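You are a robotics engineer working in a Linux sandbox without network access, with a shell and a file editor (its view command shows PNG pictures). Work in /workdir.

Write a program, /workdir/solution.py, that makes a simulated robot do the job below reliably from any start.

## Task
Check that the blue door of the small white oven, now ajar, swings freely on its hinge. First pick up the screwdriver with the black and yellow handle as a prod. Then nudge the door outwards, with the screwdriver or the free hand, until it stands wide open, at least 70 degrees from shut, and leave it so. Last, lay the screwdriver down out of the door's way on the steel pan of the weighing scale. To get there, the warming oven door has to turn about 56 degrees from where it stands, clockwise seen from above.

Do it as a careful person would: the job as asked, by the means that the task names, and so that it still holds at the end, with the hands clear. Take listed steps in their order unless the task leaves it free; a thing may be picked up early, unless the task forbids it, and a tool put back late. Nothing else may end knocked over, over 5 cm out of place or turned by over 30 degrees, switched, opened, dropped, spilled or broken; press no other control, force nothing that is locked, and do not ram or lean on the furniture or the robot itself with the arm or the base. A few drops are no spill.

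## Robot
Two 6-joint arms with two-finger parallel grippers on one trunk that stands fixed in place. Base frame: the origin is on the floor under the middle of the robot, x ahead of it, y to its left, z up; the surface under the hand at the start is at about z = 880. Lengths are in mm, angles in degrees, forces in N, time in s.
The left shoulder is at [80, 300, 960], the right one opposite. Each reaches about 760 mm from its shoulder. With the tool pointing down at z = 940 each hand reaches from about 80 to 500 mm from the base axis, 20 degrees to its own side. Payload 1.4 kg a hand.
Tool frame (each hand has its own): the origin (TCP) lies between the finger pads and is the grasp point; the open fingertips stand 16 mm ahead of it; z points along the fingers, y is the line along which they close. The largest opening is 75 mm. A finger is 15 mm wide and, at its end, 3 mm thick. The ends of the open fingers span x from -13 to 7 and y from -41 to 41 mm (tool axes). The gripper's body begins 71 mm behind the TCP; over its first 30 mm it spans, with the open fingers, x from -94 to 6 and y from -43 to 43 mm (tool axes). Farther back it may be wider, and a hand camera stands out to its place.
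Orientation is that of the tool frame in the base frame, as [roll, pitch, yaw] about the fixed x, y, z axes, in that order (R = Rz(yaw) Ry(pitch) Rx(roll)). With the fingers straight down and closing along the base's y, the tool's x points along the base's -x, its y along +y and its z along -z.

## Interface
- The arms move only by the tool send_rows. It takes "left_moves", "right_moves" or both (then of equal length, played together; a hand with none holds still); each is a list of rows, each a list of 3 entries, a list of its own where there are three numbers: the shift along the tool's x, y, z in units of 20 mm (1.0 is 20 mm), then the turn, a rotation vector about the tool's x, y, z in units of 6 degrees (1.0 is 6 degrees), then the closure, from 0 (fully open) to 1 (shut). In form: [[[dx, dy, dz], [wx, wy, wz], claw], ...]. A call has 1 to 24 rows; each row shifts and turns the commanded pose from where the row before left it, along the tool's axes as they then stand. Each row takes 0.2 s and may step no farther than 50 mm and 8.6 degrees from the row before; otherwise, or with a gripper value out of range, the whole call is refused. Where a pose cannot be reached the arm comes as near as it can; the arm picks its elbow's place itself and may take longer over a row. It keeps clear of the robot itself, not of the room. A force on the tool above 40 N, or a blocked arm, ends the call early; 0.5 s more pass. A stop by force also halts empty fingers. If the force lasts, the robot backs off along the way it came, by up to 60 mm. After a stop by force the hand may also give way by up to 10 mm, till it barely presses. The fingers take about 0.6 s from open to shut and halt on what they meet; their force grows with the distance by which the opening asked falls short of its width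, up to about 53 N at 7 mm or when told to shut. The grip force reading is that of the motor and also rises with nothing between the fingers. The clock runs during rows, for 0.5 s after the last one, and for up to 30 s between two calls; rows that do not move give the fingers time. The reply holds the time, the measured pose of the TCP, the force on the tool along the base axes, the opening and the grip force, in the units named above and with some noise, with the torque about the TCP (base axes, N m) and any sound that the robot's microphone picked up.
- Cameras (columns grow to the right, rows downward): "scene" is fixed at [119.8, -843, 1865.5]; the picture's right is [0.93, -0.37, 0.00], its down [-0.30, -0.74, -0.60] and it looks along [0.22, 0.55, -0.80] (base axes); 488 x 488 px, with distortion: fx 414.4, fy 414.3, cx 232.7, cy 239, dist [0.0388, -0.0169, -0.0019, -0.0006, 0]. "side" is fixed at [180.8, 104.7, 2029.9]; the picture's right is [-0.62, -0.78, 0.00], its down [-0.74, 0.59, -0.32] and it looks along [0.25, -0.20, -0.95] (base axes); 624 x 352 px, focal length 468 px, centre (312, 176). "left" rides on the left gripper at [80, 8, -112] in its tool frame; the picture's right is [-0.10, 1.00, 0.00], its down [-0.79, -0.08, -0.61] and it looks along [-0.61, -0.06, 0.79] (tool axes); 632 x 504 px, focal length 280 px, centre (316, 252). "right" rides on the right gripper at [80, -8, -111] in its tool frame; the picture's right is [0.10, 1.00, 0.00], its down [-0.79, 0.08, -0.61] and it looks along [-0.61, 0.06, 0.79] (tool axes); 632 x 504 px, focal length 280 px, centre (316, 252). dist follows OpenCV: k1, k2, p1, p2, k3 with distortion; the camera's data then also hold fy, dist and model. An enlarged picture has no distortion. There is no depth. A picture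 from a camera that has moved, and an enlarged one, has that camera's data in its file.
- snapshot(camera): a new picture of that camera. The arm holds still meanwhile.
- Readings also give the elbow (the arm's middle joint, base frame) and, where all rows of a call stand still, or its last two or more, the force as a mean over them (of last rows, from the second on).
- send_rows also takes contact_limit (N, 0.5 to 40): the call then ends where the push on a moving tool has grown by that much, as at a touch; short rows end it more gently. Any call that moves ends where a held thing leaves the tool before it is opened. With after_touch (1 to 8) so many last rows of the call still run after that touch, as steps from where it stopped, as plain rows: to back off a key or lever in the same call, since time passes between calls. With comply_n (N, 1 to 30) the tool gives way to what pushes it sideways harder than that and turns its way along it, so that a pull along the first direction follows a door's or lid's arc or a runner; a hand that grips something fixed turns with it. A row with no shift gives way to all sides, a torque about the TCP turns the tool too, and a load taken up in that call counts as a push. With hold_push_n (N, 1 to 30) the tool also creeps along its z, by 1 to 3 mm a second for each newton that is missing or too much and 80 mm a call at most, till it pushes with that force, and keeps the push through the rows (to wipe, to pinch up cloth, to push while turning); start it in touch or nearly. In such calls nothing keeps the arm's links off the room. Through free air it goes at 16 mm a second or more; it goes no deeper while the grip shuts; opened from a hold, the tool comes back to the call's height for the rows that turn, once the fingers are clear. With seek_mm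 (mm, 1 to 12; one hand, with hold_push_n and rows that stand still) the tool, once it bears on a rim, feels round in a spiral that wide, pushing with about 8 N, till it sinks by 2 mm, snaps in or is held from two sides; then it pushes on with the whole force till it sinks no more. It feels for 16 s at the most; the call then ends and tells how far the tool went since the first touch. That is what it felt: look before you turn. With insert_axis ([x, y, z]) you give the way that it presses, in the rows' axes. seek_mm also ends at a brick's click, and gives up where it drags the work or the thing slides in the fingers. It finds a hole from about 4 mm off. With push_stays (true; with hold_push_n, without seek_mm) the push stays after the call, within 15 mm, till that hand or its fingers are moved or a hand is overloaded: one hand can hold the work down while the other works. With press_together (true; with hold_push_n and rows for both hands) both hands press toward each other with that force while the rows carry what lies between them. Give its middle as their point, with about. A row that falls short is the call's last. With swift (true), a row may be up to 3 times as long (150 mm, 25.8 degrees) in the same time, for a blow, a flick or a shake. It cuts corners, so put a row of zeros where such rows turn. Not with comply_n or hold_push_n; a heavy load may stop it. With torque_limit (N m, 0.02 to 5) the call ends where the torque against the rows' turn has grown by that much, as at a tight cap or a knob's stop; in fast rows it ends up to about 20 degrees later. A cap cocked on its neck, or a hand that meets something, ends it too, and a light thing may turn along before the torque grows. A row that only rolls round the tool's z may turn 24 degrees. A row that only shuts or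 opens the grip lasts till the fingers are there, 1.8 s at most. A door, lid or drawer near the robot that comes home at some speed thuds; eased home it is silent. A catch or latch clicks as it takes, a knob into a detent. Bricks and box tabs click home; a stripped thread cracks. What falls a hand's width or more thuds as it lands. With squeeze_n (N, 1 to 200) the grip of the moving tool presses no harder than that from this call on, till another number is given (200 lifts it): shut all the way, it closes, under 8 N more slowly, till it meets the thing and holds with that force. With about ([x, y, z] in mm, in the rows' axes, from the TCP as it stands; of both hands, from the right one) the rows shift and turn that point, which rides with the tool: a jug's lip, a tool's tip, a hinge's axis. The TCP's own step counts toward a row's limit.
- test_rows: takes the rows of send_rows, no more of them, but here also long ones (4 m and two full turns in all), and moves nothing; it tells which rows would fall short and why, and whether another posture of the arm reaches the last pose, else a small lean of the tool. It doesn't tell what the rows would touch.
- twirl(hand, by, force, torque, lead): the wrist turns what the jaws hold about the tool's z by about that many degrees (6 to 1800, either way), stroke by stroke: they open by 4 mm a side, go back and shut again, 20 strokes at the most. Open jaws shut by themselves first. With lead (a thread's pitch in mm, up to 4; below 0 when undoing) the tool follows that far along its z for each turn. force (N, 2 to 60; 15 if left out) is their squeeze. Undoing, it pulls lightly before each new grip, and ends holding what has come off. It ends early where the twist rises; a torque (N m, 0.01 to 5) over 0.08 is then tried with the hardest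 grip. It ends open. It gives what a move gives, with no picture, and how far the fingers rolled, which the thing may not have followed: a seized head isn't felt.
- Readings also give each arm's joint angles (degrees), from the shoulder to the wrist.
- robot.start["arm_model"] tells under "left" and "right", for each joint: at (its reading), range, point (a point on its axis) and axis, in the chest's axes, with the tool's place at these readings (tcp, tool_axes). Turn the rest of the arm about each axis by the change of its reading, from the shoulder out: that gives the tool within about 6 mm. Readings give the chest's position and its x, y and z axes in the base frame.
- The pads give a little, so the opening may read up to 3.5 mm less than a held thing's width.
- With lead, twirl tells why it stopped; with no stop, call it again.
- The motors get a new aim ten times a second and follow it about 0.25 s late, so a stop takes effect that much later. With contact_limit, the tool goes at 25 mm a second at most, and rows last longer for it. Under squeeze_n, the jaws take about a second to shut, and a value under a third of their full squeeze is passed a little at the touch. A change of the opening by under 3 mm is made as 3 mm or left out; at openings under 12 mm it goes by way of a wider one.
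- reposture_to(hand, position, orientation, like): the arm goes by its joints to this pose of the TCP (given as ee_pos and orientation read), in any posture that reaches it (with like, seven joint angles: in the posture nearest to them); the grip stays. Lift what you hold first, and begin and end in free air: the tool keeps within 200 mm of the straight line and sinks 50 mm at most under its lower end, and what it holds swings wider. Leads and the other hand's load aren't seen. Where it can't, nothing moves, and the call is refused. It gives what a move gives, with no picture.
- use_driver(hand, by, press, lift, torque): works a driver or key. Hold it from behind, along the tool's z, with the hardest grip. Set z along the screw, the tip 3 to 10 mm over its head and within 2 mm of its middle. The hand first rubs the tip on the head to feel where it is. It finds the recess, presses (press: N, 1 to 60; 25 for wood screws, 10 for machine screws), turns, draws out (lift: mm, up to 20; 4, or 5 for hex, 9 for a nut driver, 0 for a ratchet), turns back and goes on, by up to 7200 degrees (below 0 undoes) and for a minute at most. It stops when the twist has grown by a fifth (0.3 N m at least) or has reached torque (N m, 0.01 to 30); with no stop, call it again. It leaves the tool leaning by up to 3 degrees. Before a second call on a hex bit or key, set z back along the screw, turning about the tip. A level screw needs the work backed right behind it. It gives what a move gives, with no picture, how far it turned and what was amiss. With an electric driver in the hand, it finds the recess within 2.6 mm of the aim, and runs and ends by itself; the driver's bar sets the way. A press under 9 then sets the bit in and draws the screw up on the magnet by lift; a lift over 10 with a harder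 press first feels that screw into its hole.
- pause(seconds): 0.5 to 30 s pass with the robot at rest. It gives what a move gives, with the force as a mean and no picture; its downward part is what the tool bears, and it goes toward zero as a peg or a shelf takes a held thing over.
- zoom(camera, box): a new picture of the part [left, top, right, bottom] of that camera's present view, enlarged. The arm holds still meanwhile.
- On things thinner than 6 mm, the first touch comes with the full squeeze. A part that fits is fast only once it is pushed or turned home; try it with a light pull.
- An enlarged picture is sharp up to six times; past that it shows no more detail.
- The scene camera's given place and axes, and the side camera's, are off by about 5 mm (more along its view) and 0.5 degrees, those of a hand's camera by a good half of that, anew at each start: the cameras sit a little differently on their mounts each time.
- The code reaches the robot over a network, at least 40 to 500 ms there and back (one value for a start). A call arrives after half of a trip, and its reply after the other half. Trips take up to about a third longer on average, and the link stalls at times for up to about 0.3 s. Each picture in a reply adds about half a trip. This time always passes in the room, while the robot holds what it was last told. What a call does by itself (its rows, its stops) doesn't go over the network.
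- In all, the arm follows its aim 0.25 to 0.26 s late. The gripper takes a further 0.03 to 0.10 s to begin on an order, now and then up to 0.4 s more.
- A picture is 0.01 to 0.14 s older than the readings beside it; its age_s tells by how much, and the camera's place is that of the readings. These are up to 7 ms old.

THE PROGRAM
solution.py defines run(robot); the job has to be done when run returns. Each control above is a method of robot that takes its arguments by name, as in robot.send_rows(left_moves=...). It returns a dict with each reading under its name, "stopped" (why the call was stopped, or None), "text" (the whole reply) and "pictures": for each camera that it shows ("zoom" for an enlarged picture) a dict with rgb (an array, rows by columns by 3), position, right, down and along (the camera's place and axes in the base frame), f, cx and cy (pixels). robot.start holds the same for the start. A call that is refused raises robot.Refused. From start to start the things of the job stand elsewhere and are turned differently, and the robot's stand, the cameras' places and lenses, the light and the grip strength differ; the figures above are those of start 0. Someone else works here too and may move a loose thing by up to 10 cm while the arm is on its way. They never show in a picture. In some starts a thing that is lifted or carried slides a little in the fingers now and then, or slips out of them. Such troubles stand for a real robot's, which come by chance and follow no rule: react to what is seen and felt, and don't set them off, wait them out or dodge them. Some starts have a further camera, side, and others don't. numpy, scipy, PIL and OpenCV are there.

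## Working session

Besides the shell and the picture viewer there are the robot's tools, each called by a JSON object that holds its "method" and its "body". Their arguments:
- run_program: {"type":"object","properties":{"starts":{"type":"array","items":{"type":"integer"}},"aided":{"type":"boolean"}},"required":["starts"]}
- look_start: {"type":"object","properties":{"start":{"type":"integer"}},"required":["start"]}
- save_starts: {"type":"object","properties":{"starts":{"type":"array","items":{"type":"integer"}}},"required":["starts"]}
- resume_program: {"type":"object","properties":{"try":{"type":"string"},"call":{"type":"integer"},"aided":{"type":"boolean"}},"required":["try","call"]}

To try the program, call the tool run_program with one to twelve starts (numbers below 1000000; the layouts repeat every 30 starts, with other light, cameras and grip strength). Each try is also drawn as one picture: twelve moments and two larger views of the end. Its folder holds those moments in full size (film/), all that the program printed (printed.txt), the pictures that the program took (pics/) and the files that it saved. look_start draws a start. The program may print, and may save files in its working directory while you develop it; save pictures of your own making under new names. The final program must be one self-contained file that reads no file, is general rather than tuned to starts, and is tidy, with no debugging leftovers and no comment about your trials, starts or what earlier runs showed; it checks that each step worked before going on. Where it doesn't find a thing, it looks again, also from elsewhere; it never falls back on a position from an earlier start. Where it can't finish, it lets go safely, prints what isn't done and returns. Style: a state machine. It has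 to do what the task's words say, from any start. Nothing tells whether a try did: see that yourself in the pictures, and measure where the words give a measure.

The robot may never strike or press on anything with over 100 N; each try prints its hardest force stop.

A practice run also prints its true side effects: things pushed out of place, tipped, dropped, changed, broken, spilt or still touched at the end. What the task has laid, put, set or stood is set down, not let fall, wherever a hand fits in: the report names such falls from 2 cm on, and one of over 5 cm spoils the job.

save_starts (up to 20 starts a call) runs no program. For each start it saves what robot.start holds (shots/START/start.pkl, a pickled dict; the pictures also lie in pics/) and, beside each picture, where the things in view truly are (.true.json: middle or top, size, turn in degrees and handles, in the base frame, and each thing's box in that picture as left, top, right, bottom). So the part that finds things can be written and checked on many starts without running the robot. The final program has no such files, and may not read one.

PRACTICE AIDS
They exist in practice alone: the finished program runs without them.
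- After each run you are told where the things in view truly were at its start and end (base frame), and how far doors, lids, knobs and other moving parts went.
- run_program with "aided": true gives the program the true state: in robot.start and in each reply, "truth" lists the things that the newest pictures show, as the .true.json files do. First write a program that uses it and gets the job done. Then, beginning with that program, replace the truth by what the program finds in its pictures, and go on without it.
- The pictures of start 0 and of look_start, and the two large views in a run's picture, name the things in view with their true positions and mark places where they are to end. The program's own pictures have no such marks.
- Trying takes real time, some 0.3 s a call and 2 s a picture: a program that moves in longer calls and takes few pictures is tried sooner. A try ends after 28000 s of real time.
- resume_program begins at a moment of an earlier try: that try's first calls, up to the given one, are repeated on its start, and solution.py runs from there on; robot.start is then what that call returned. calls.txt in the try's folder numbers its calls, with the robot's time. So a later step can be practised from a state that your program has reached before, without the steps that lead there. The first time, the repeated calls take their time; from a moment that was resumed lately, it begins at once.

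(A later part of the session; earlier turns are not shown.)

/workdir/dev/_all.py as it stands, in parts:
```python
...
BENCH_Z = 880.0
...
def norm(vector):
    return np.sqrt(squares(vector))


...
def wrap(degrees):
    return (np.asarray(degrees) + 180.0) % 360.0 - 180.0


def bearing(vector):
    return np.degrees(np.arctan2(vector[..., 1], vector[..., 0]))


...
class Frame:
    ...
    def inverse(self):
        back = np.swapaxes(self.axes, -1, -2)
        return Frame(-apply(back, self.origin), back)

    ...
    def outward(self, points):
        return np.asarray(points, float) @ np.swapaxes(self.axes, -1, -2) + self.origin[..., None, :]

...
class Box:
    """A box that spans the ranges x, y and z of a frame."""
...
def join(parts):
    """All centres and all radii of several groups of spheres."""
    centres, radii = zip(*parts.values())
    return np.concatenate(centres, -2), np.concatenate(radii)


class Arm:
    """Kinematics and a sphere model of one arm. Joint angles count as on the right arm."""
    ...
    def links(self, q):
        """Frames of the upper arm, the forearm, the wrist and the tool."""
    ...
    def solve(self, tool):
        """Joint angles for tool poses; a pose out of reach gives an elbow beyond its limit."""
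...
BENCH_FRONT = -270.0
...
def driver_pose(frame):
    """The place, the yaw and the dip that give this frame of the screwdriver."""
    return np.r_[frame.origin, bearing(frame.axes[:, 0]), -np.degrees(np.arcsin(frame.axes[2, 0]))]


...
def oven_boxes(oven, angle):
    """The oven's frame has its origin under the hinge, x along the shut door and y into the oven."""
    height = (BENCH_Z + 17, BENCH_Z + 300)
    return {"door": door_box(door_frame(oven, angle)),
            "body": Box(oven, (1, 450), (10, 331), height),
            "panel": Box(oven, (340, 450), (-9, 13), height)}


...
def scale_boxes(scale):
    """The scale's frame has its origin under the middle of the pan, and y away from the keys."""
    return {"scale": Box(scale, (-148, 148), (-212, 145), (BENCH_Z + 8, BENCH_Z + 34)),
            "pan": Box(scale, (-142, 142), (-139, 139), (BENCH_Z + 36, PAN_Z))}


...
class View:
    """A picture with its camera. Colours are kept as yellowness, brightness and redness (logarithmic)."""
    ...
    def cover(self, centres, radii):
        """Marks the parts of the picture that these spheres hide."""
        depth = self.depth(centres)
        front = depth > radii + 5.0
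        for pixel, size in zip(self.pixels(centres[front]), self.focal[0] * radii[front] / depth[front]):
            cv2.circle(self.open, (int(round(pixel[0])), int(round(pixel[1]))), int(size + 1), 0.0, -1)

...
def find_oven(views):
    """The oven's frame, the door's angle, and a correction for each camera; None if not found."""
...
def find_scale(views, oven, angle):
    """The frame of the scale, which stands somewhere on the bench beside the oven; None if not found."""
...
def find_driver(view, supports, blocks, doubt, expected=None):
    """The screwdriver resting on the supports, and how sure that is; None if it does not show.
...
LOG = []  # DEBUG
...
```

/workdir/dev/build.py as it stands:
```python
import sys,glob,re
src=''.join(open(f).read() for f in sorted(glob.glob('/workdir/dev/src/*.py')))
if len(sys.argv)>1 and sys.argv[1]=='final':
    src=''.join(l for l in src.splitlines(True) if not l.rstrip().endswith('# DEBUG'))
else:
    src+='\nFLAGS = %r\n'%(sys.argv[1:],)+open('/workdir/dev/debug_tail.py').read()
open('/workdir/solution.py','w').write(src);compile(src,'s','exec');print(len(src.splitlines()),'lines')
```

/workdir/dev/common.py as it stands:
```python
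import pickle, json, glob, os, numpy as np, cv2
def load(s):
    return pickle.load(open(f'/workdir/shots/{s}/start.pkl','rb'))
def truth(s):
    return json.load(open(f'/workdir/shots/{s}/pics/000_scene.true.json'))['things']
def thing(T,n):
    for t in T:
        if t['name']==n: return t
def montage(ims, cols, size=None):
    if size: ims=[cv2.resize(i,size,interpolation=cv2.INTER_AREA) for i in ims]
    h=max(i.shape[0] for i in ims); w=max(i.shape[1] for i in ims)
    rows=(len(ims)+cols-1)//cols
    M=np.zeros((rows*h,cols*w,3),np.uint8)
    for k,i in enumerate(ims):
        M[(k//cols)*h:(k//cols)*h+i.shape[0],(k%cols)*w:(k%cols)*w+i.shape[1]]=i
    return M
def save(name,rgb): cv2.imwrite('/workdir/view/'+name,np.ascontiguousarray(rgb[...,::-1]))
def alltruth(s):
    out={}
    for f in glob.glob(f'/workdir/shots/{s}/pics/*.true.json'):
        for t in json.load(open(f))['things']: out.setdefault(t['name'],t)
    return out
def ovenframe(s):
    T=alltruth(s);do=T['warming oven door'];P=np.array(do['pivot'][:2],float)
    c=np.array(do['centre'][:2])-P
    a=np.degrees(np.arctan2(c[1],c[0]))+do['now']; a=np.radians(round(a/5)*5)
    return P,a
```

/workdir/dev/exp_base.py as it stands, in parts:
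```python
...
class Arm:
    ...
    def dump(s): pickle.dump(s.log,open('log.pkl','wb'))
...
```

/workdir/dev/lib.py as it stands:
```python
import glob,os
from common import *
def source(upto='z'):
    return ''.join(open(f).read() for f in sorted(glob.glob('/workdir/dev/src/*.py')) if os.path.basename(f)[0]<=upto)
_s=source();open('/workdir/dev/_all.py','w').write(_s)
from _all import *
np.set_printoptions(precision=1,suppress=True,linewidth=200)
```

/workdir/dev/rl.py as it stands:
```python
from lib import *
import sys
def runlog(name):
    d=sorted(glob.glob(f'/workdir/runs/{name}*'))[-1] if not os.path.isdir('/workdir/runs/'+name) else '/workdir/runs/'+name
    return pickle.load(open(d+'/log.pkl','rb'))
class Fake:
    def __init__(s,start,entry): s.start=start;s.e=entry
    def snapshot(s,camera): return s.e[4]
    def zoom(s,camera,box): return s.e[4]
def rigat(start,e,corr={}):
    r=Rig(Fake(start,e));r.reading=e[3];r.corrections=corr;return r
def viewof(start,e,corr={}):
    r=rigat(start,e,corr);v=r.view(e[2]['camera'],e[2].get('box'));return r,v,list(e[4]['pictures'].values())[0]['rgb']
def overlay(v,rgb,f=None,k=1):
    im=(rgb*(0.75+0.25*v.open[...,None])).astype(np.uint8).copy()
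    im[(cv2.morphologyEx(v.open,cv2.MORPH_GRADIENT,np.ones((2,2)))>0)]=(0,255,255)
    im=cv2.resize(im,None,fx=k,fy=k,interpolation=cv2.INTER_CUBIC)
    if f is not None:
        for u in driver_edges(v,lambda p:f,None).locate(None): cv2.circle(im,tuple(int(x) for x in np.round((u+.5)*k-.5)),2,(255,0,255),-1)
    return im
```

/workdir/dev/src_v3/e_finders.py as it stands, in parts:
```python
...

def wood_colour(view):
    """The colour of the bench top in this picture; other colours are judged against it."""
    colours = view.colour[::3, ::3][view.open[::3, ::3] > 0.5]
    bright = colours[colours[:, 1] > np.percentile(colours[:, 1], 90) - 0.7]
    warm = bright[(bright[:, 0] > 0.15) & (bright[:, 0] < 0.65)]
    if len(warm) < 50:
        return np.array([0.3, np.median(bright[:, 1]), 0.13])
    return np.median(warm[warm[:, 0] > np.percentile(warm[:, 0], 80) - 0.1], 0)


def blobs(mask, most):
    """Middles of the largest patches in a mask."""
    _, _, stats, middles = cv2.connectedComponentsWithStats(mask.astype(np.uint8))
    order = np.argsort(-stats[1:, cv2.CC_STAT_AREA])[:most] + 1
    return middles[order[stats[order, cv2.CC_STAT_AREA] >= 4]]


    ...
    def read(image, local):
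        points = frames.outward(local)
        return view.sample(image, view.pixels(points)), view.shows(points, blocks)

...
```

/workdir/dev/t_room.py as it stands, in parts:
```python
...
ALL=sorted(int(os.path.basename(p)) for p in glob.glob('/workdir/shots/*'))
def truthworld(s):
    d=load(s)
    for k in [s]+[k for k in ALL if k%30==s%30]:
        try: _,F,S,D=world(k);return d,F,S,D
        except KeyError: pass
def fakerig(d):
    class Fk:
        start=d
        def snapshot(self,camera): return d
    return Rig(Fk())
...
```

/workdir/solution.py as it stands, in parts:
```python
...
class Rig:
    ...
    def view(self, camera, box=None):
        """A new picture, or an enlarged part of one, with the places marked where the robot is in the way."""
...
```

View /workdir/view/miss_011_right.png

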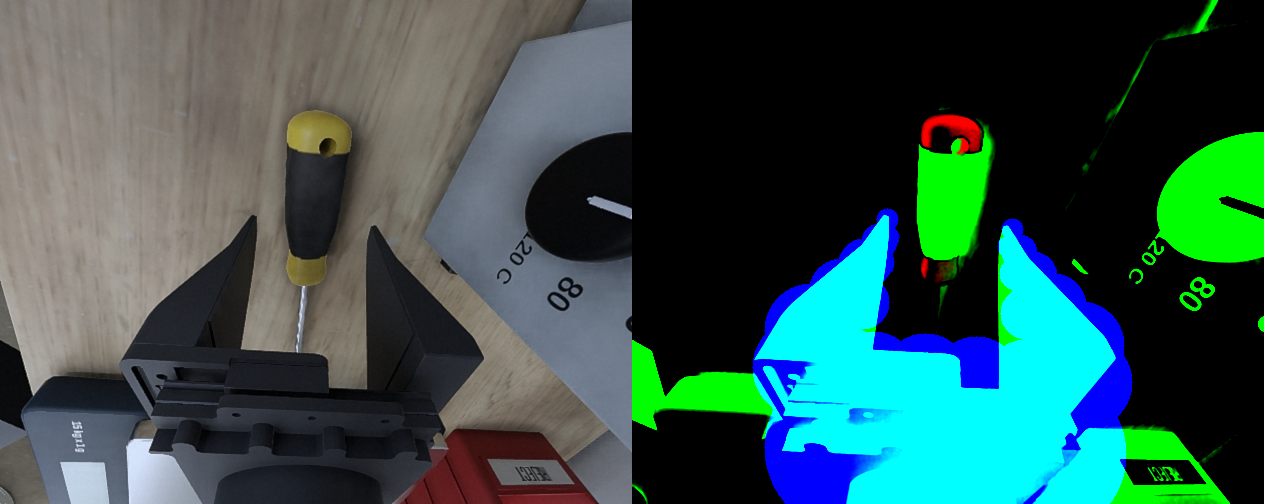

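```bash
cd /workdir/dev; cat > t_wood.py <<'EOF'
from lib import *
import json,sys
from PIL import Image
from multiprocessing import Pool
d0=load(0);ARMS={n:Arm(n,d0) for n in ('left','right')}
def view_of(f):
    j=json.load(open(f[:-4]+'.json'));j['rgb']=np.array(Image.open(f).convert('RGB'));v=View(j)
    cam=os.path.basename(f)[4:-4]
    if cam in ARMS:
        arm=ARMS[cam];tool=v.frame@arm.lens.inverse()
        parts=arm.parts(arm.links(arm.solve(tool)),45.)
        c,r=join({k:parts[k] for k in ('hand','fingers')});v.cover(c,r+1.5)
    return v,cam
def one(f):
    v,cam=view_of(f)
    return f,cam,v.colour[::3,::3][v.open[::3,::3]>0.5].astype(np.float16)[::3]
if __name__=='__main__':
    fs=[f for r in ('026','027','028','029','030','031') for f in sorted(glob.glob(f'/workdir/runs/{r}_*/pics/*.png'))]
    fs=[f for f in fs if not (os.path.basename(f).startswith('000_') and f.endswith(('left.png','right.png')))]
    fs+=[f for f in sorted(glob.glob('/workdir/shots/*/pics/*.png')) if f.endswith(('scene.png','side.png'))]
    print(len(fs))
    with Pool(2) as p: res=p.map(one,fs,20)
    pickle.dump(res,open('/tmp/wood.pkl','wb'))
EOF
OMP_NUM_THREADS=1 python3 t_wood.py; cat > t_wood2.py <<'EOF'
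import pickle,numpy as np,collections
res=pickle.load(open('/tmp/wood.pkl','rb'))
def old(colours):
    bright = colours[colours[:, 1] > np.percentile(colours[:, 1], 90) - 0.7]
    warm = bright[(bright[:, 0] > 0.15) & (bright[:, 0] < 0.65)]
    if len(warm) < 17: return np.array([0.3, np.median(bright[:, 1]), 0.13]),0
    return np.median(warm[warm[:, 0] > np.percentile(warm[:, 0], 80) - 0.1], 0),len(warm)/len(colours)
by=collections.defaultdict(list)
for f,cam,c in res:
    w,s=old(c.astype(np.float32));by[(f.split('/pics')[0].split('/')[-1],cam)].append((w[0],s))
for cam in ('scene','side','right','zoom'):
    m=[np.median([w for w,s in v]) for k,v in by.items() if k[1]==cam]
    sh=[s for k,v in by.items() if k[1]==cam for w,s in v]
    if m: print(cam,len(m),np.percentile(m,[0,2,10,50,90,98,100]).round(2),'share',np.percentile(sh,[0,2,10,50,90,100]).round(3))
for k,v in by.items():
    ws=np.array([w for w,s in v])
    if np.ptp(ws)>0.08 or min(s for w,s in v)<0.04: print(k,' '.join('%.2f(%.0f%%)'%(w,100*s) for w,s in v))
EOF
python3 t_wood2.py
```

```text
1401
scene 200 [0.19 0.2  0.23 0.29 0.36 0.4  0.42] share [0.091 0.106 0.131 0.193 0.286 0.643]
side 200 [0.17 0.18 0.21 0.27 0.35 0.38 0.49] share [0.066 0.154 0.213 0.287 0.427 0.776]
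right 60 [0.21 0.21 0.23 0.29 0.35 0.39 0.42] share [0.016 0.078 0.18  0.498 0.661 0.917]
('026_start300', 'right') 0.35(60%) 0.35(68%) 0.35(62%) 0.35(69%) 0.35(64%) 0.41(54%) 0.43(51%) 0.35(29%)
('026_start305', 'right') 0.24(27%) 0.24(31%) 0.24(30%) 0.30(31%) 0.29(29%) 0.21(10%)
('026_start311', 'right') 0.35(62%) 0.36(68%) 0.36(69%) 0.36(63%) 0.39(57%) 0.43(57%) 0.33(38%)
('028_start329', 'right') 0.20(55%) 0.21(61%) 0.20(57%) 0.26(53%) 0.28(34%) 0.20(12%)
('031_start1021', 'right') 0.36(2%) 0.53(2%) 0.17(9%) 0.17(12%) 0.17(11%) 0.50(2%) 0.16(5%) 0.29(3%)
```

```bash
cd /workdir/dev; cat > t_wood3.py <<'EOF'
import pickle,numpy as np,collections
res=pickle.load(open('/tmp/wood.pkl','rb'))
def old(colours):
    bright = colours[colours[:, 1] > np.percentile(colours[:, 1], 90) - 0.7]
    warm = bright[(bright[:, 0] > 0.15) & (bright[:, 0] < 0.65)]
    if len(warm) < 17: return np.array([0.3, np.median(bright[:, 1]), 0.13])
    return np.median(warm[warm[:, 0] > np.percentile(warm[:, 0], 80) - 0.1], 0)
def mk(p,d):
    def new(colours):
        bright = colours[colours[:, 1] > np.percentile(colours[:, 1], 90) - 0.7]
        bright = bright[bright[:, 0] < 0.65]
        warm = bright[bright[:, 0] > min(0.15, np.percentile(bright[:, 0], p) - d)]
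        return np.median(warm[warm[:, 0] > np.percentile(warm[:, 0], 80) - 0.1], 0)
    return new
def mk2(p,d):
    def new(colours):
        bright = colours[colours[:, 1] > np.percentile(colours[:, 1], 90) - 0.7]
        bright = bright[bright[:, 0] < 0.65]
        return np.median(bright[bright[:, 0] > np.percentile(bright[:, 0], p) - d],0)
    return new
est={'old':old,'95/.1':mk(95,.1),'92/.1':mk(92,.1),'92/.07':mk(92,.07),'95/.13':mk(95,.13),'free95/.1':mk2(95,.1),'free92/.09':mk2(92,.09)}
res=[(f,cam,c.astype(np.float32)) for f,cam,c in res if 'start1021' not in f or cam!='right']
ref=np.array([old(c) for f,cam,c in res]);cams=np.array([cam for f,cam,c in res])
for name,e in est.items():
    out=[]
    for target in (None,0.05,0.10,0.15,0.45):
        err=np.array([e(c+[s,0,0])-[s,0,0]-r for (f,cam,c),r in zip(res,ref) for s in [0 if target is None else target-r[0]]])
        out.append('%s: '%target+'/'.join('%d'%(np.abs(err[cams==k,0])>0.05).sum() for k in ('scene','side','right'))+' max %.2f,%.2f'%(np.abs(err[:,0]).max(),np.abs(err[:,1]).max()))
    print(name,' | '.join(out))
print([(k,(cams==k).sum()) for k in ('scene','side','right')])
EOF
python3 t_wood3.py
```

```text
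old None: 0/0/0 max 0.00,0.00 | 0.05: 464/464/455 max 0.58,0.53 | 0.1: 464/464/455 max 0.52,0.54 | 0.15: 8/7/13 max 0.27,0.47 | 0.45: 72/5/33 max 0.25,0.38
95/.1 None: 0/0/0 max 0.04,0.36 | 0.05: 0/0/3 max 0.16,0.41 | 0.1: 0/0/3 max 0.15,0.41 | 0.15: 0/0/3 max 0.13,0.40 | 0.45: 72/5/33 max 0.25,0.38
92/.1 None: 0/0/0 max 0.04,0.36 | 0.05: 0/0/3 max 0.14,0.38 | 0.1: 0/0/3 max 0.13,0.38 | 0.15: 0/0/3 max 0.07,0.36 | 0.45: 72/5/33 max 0.25,0.38
92/.07 None: 0/0/0 max 0.04,0.36 | 0.05: 0/2/8 max 0.14,0.38 | 0.1: 0/2/5 max 0.14,0.39 | 0.15: 0/1/3 max 0.13,0.39 | 0.45: 72/5/33 max 0.25,0.38
95/.13 None: 0/0/0 max 0.04,0.36 | 0.05: 0/0/1 max 0.15,0.39 | 0.1: 0/0/1 max 0.14,0.39 | 0.15: 0/0/1 max 0.13,0.39 | 0.45: 72/5/33 max 0.25,0.38
free95/.1 None: 0/0/2 max 0.05,0.36 | 0.05: 0/0/3 max 0.06,0.36 | 0.1: 0/0/2 max 0.05,0.36 | 0.15: 0/0/2 max 0.05,0.36 | 0.45: 0/0/1 max 0.05,0.36
free92/.09 None: 0/0/2 max 0.05,0.36 | 0.05: 0/0/2 max 0.06,0.36 | 0.1: 0/0/2 max 0.06,0.36 | 0.15: 0/0/2 max 0.06,0.36 | 0.45: 0/0/2 max 0.05,0.36
[('scene', np.int64(464)), ('side', np.int64(464)), ('right', np.int64(455))]
```

```bash
cd /workdir/dev; cp ../solution.py solution_final_v1.py; python3 - <<'EOF'
p='src/e_finders.py';s=open(p).read()
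i=s.index('def wood_colour');j=s.index('def blobs')
s=s[:i]+'''def wood_colour(view):
    """The bench top's colour, the warmest that fills a good part of the picture; other colours are judged by it."""
    colours = view.colour[::3, ::3][view.open[::3, ::3] > 0.5]
    bright = colours[colours[:, 1] > np.percentile(colours[:, 1], 90) - 0.7]
    pale = bright[bright[:, 0] <= max(0.65, np.median(bright[:, 0]))]
    return np.median(pale[pale[:, 0] > np.percentile(pale[:, 0], 95) - 0.1], 0)


'''+s[j:]
open(p,'w').write(s)
EOF
OMP_NUM_THREADS=1 python3 t_miss.py | grep -v "guess\|^{\|^handle"; cat t_room.py t_sd.py; cat common.py
```

```text
007_right wood [0.09000000357627869, 4.929999828338623, 0.03999999910593033]
  found (array([ 544.8, -362.7,  892.7, -128.5,   -0.5]), np.float64(1.361207010265856))
011_right wood [0.10000000149011612, 4.880000114440918, 0.05000000074505806]
  found (array([ 543.5, -364. ,  892.1, -128.2,   -0.2]), np.float64(1.229427484264742))
from t_plan import *
from rl import *
import _all, multiprocessing as mp
ALL=sorted(int(os.path.basename(p)) for p in glob.glob('/workdir/shots/*'))
def truthworld(s):
    d=load(s)
    for k in [s]+[k for k in ALL if k%30==s%30]:
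        try: _,F,S,D=world(k);return d,F,S,D
        except KeyError: pass
def fakerig(d):
    class Fk:
        start=d
        def snapshot(self,camera): return d
    return Rig(Fk())
def one(s):
    d,F,S,D=truthworld(s);rig=fakerig(d);out=[]
    for cams in (['scene','side'],['scene']):
        views=[rig.view(c) for c in cams]
        _all.LOG.clear();f=find_oven(views)
        if f is None: out.append('OVEN NONE %s'%_all.LOG);continue
        o,a,cor=f
        for v,c in zip(views,cor): v.frame=c@v.frame
        eo=norm(o.outward([[0,0,0],[450,0,0]])-F.outward([[0,0,0],[450,0,0]])).max()
        _all.LOG.clear();sc=find_scale(views,o,a)
        vis=max(v.shows(S.outward(grid(range(-140,141,20),range(-200,141,20),[PAN_Z])),list(oven_boxes(F,30.).values())).mean() for v in views)
        es=sc and norm(sc.outward([[0,-140,0],[0,140,0]])-S.outward([[0,-140,0],[0,140,0]])).max()
        dbg=sorted([l[1:] for l in _all.LOG],key=lambda l:-l[1])[:3]
        bad=eo>14 or abs(a-30)>2.5 or sc is None or es>16
        out.append('%s oven e%.0f a%.1f scale %s vis %.2f %s'%('BAD' if bad else 'ok',eo,a,'None' if sc is None else 'e%.0f'%es,vis,dbg))
    return s,out
if __name__=='__main__':
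    ss=[int(x) for x in sys.argv[1:]] or ALL
    with mp.Pool(2) as p:
        n=0
        for s,out in p.imap(one,ss):
            if len(ss)<10 or any(not o.startswith('ok') for o in out): print(s,' | '.join(out),flush=True);n+=1
        print(n,'of',len(ss))
from t_plan import *
from rl import *
import _all
rows=[]
for s in ([int(x) for x in sys.argv[1:]] or range(40)):
    d,F,S,D=world(s)
    class Fk:
        start=d
        def snapshot(self,camera): return d
    rig=Rig(Fk());views=[rig.view(c) for c in rig.fixed_cameras]
    o,a,cor=find_oven(views)
    for v,c in zip(views,cor): v.frame=c@v.frame
    sup=[*reversed(scale_boxes(S).values()),Box(F,(-20,950),(BENCH_FRONT,200),(0,BENCH_Z))];bl=list(oven_boxes(F,30.).values())
    out=[]
    for name,v,db in list(zip(rig.fixed_cameras,views,[(2,1.5)]*2))+[(c,rig.view(c),(10,4)) for c in('right','left')]:
        _all.LOG.clear();f=find_driver(v,sup,bl,db)
        vis=v.shows(D.outward(grid(range(-45,56,10),[0],[8])),bl).mean()*(v.depth(D.origin)>0)
        wrong=[l[1]+l[2] for l in _all.LOG if norm(l[0][:3]-D.origin)>35 or abs(wrap(l[0][3]-bearing(D.axes[:,0])))>20]
        e='' if not f else '%.2f e%.0f/%.0f'%(f[1],norm((f[0].origin-D.origin)[:2]),wrap(bearing(f[0].axes[:,0])-bearing(D.axes[:,0])))
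        if f or vis>0 or wrong: out.append('%s v%.1f %s w%.2f'%(name[:2],vis,e,max(wrong,default=0)))
    print(s,' | '.join(out))
import pickle, json, glob, os, numpy as np, cv2
def load(s):
    return pickle.load(open(f'/workdir/shots/{s}/start.pkl','rb'))
def truth(s):
    return json.load(open(f'/workdir/shots/{s}/pics/000_scene.true.json'))['things']
def thing(T,n):
    for t in T:
        if t['name']==n: return t
def montage(ims, cols, size=None):
    if size: ims=[cv2.resize(i,size,interpolation=cv2.INTER_AREA) for i in ims]
    h=max(i.shape[0] for i in ims); w=max(i.shape[1] for i in ims)
    rows=(len(ims)+cols-1)//cols
    M=np.zeros((rows*h,cols*w,3),np.uint8)
    for k,i in enumerate(ims):
        M[(k//cols)*h:(k//cols)*h+i.shape[0],(k%cols)*w:(k%cols)*w+i.shape[1]]=i
    return M
def save(name,rgb): cv2.imwrite('/workdir/view/'+name,np.ascontiguousarray(rgb[...,::-1]))
def alltruth(s):
    out={}
    for f in glob.glob(f'/workdir/shots/{s}/pics/*.true.json'):
        for t in json.load(open(f))['things']: out.setdefault(t['name'],t)
    return out
def ovenframe(s):
    T=alltruth(s);do=T['warming oven door'];P=np.array(do['pivot'][:2],float)
    c=np.array(do['centre'][:2])-P
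    a=np.degrees(np.arctan2(c[1],c[0]))+do['now']; a=np.radians(round(a/5)*5)
    return P,a
```

```bash
cd /workdir/dev; cat > t_cast.py <<'EOF'
from t_room import *
import copy
def old(view):
    colours = view.colour[::3, ::3][view.open[::3, ::3] > 0.5]
    bright = colours[colours[:, 1] > np.percentile(colours[:, 1], 90) - 0.7]
    warm = bright[(bright[:, 0] > 0.15) & (bright[:, 0] < 0.65)]
    if len(warm) < 50:
        return np.array([0.3, np.median(bright[:, 1]), 0.13])
    return np.median(warm[warm[:, 0] > np.percentile(warm[:, 0], 80) - 0.1], 0)
NEW=_all.wood_colour
def one(job):
    s,which,gain=job
    _all.wood_colour=old if which=='old' else NEW
    d,F,S,D=truthworld(s);d=copy.deepcopy(d)
    for p in d['pictures'].values(): p['rgb']=np.clip(p['rgb']*np.array(gain),0,255).astype(np.uint8)
    rig=fakerig(d);views=[rig.view('scene')]
    f=find_oven(views)
    if f is None: return 'noven'
    o,a,cor=f;views[0].frame=cor[0]@views[0].frame
    if norm(o.outward([[0,0,0],[450,0,0]])-F.outward([[0,0,0],[450,0,0]])).max()>16 or abs(a-30)>3: return 'badoven'
    sc=find_scale(views,o,a)
    if sc is None: return 'noscale'
    if norm(sc.outward([[0,-140,0],[0,140,0]])-S.outward([[0,-140,0],[0,140,0]])).max()>20: return 'badscale'
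    sup=[Box(o,(-20,950),(BENCH_FRONT,200),(0,BENCH_Z)),*scale_boxes(sc).values()];bl=list(oven_boxes(o,a).values())
    f=find_driver(views[0],sup,bl,(2.,1.5))
    if f is None: return 'nodriver'
    return 'ok' if norm((f[0].origin-D.origin)[:2])<25 and abs(wrap(bearing(f[0].axes[:,0])-bearing(D.axes[:,0])))<15 else 'baddriver'
if __name__=='__main__':
    import collections
    with mp.Pool(2) as p:
        for ss,gain in ((ALL,(1,1,1)),(ALL[:30],(.9,.95,1.12)),(ALL[:30],(1.06,1,.86))):
            for which in ('old','new'):
                r=p.map(one,[(s,which,gain) for s in ss],2)
                c=collections.defaultdict(list)
                for s,x in zip(ss,r): c[x].append(s)
                print(which,gain,{k:(len(v) if k=='ok' else v) for k,v in c.items()},flush=True)
EOF
OMP_NUM_THREADS=1 python3 -c "import lib"; OMP_NUM_THREADS=1 python3 t_cast.py
```

```text
Traceback (most recent call last):
  File "/workdir/dev/t_cast.py", line 10, in <module>
    NEW=_all.wood_colour
        ^^^^
NameError: name '_all' is not defined. Did you mean: 'all'?
```

```bash
cd /workdir/dev; sed -i 's/^import copy/import copy,_all/' t_cast.py; OMP_NUM_THREADS=1 python3 t_cast.py
```

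```text
old (1, 1, 1) {'ok': 134, 'nodriver': [8, 218, 225, 278], 'badscale': [21], 'baddriver': [25]}
new (1, 1, 1) {'ok': 133, 'nodriver': [8, 23, 218, 225, 278], 'badscale': [21], 'baddriver': [25]}
old (0.9, 0.95, 1.12) {'ok': 21, 'noven': [1, 21, 23], 'badoven': [6, 9, 17], 'nodriver': [8, 29], 'baddriver': [25]}
new (0.9, 0.95, 1.12) {'ok': 27, 'nodriver': [8], 'badscale': [21], 'baddriver': [25]}
old (1.06, 1, 0.86) {'ok': 25, 'nodriver': [8], 'noscale': [19, 22, 25], 'badscale': [21]}
new (1.06, 1, 0.86) {'ok': 27, 'nodriver': [8], 'badscale': [21], 'baddriver': [25]}
```

```bash
cd /workdir/dev; cat > t_25.py <<'EOF'
from t_room import *
ims=[]
for s in (25,23,21):
    d,F,S,D=truthworld(s);rig=fakerig(d);v=rig.view('scene')
    o,a,cor=find_oven([v]);v.frame=cor[0]@v.frame;sc=find_scale([v],o,a)
    sup=[Box(o,(-20,950),(BENCH_FRONT,200),(0,BENCH_Z)),*scale_boxes(sc).values()];bl=list(oven_boxes(o,a).values())
    f=find_driver(v,sup,bl,(2.,1.5));print(s,driver_pose(D),f and (driver_pose(f[0]),f[1]),'scale',S.origin,bearing(S.axes[:,0]),sc.origin,bearing(sc.axes[:,0]))
    ims.append(overlay(v,d['pictures']['scene']['rgb'],f and f[0]))
save('t25.png',montage(ims,3))
EOF
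OMP_NUM_THREADS=1 python3 t_25.py
```

```text
25 [ 448.2 -415.7  895.5   70.    -0. ] (array([ 439. , -427.6,  904.4, -113.7,  -12. ]), np.float64(1.028235492436526)) scale [ 281. -634.    0.] -135.0 [ 279.3 -631.6    0. ] -134.94130790983561
23 [ 434.9 -274.5  895.5  -35.    -0. ] (array([ 432.8, -271.9,  895.5,  -40.2,    0. ]), np.float64(1.4392802606466808)) scale [ 362. -677.    0.] -135.0 [ 362.5 -675.5    0. ] -134.8873152382938
21 [ 648.8 -239.6  895.5 -168.    -0. ] (array([ 649.4, -237.7,  895.6, -170.3,   -0.2]), np.float64(1.5483586862386758)) scale [ 373. -585.    0.] -135.0 [ 391.6 -602.6    0. ] -135.23258376082137
```

View /workdir/view/t25.png

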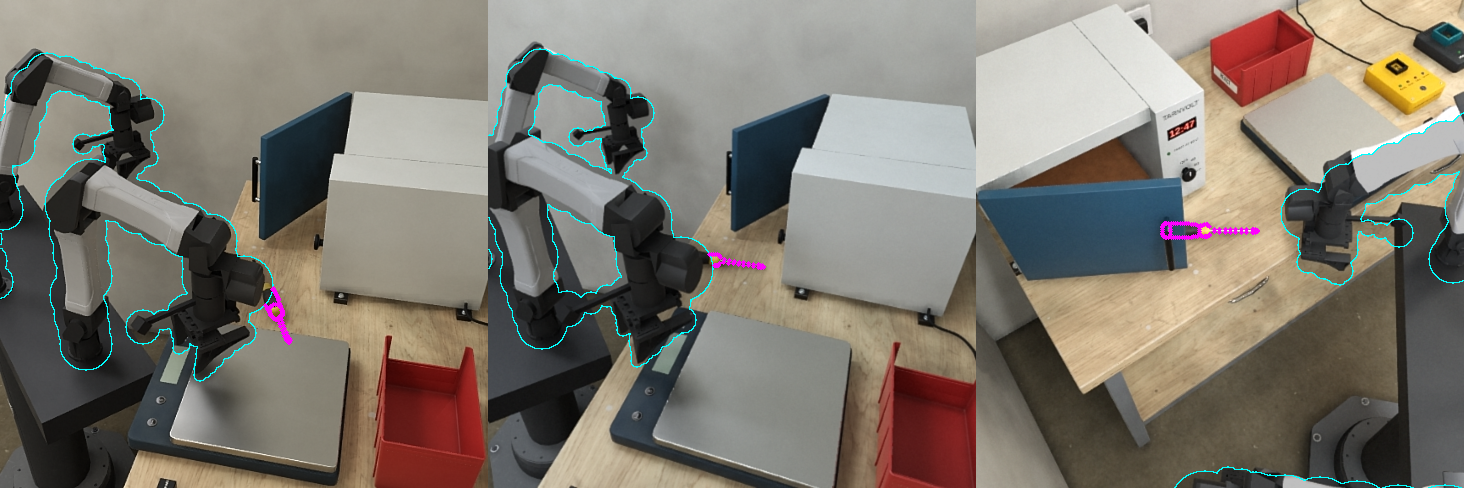

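```bash
cd /workdir/dev; python3 build.py final; cd ..; grep -c "DEBUG\|LOG\|pickle\|truth\|FLAGS" solution.py; awk 'length>120{print FILENAME": "FNR}' solution.py; diff dev/solution_final_v1.py solution.py
```

```text
1678 lines
0
526c526
<     """The colour of the bench top in this picture; other colours are judged against it."""
---
>     """The bench top's colour, the warmest that fills a good part of the picture; other colours are judged by it."""
529,532c529,530
<     warm = bright[(bright[:, 0] > 0.15) & (bright[:, 0] < 0.65)]
<     if len(warm) < 50:
<         return np.array([0.3, np.median(bright[:, 1]), 0.13])
<     return np.median(warm[warm[:, 0] > np.percentile(warm[:, 0], 80) - 0.1], 0)
---
>     pale = bright[bright[:, 0] <= max(0.65, np.median(bright[:, 0]))]
>     return np.median(pale[pale[:, 0] > np.percentile(pale[:, 0], 95) - 0.1], 0)
```

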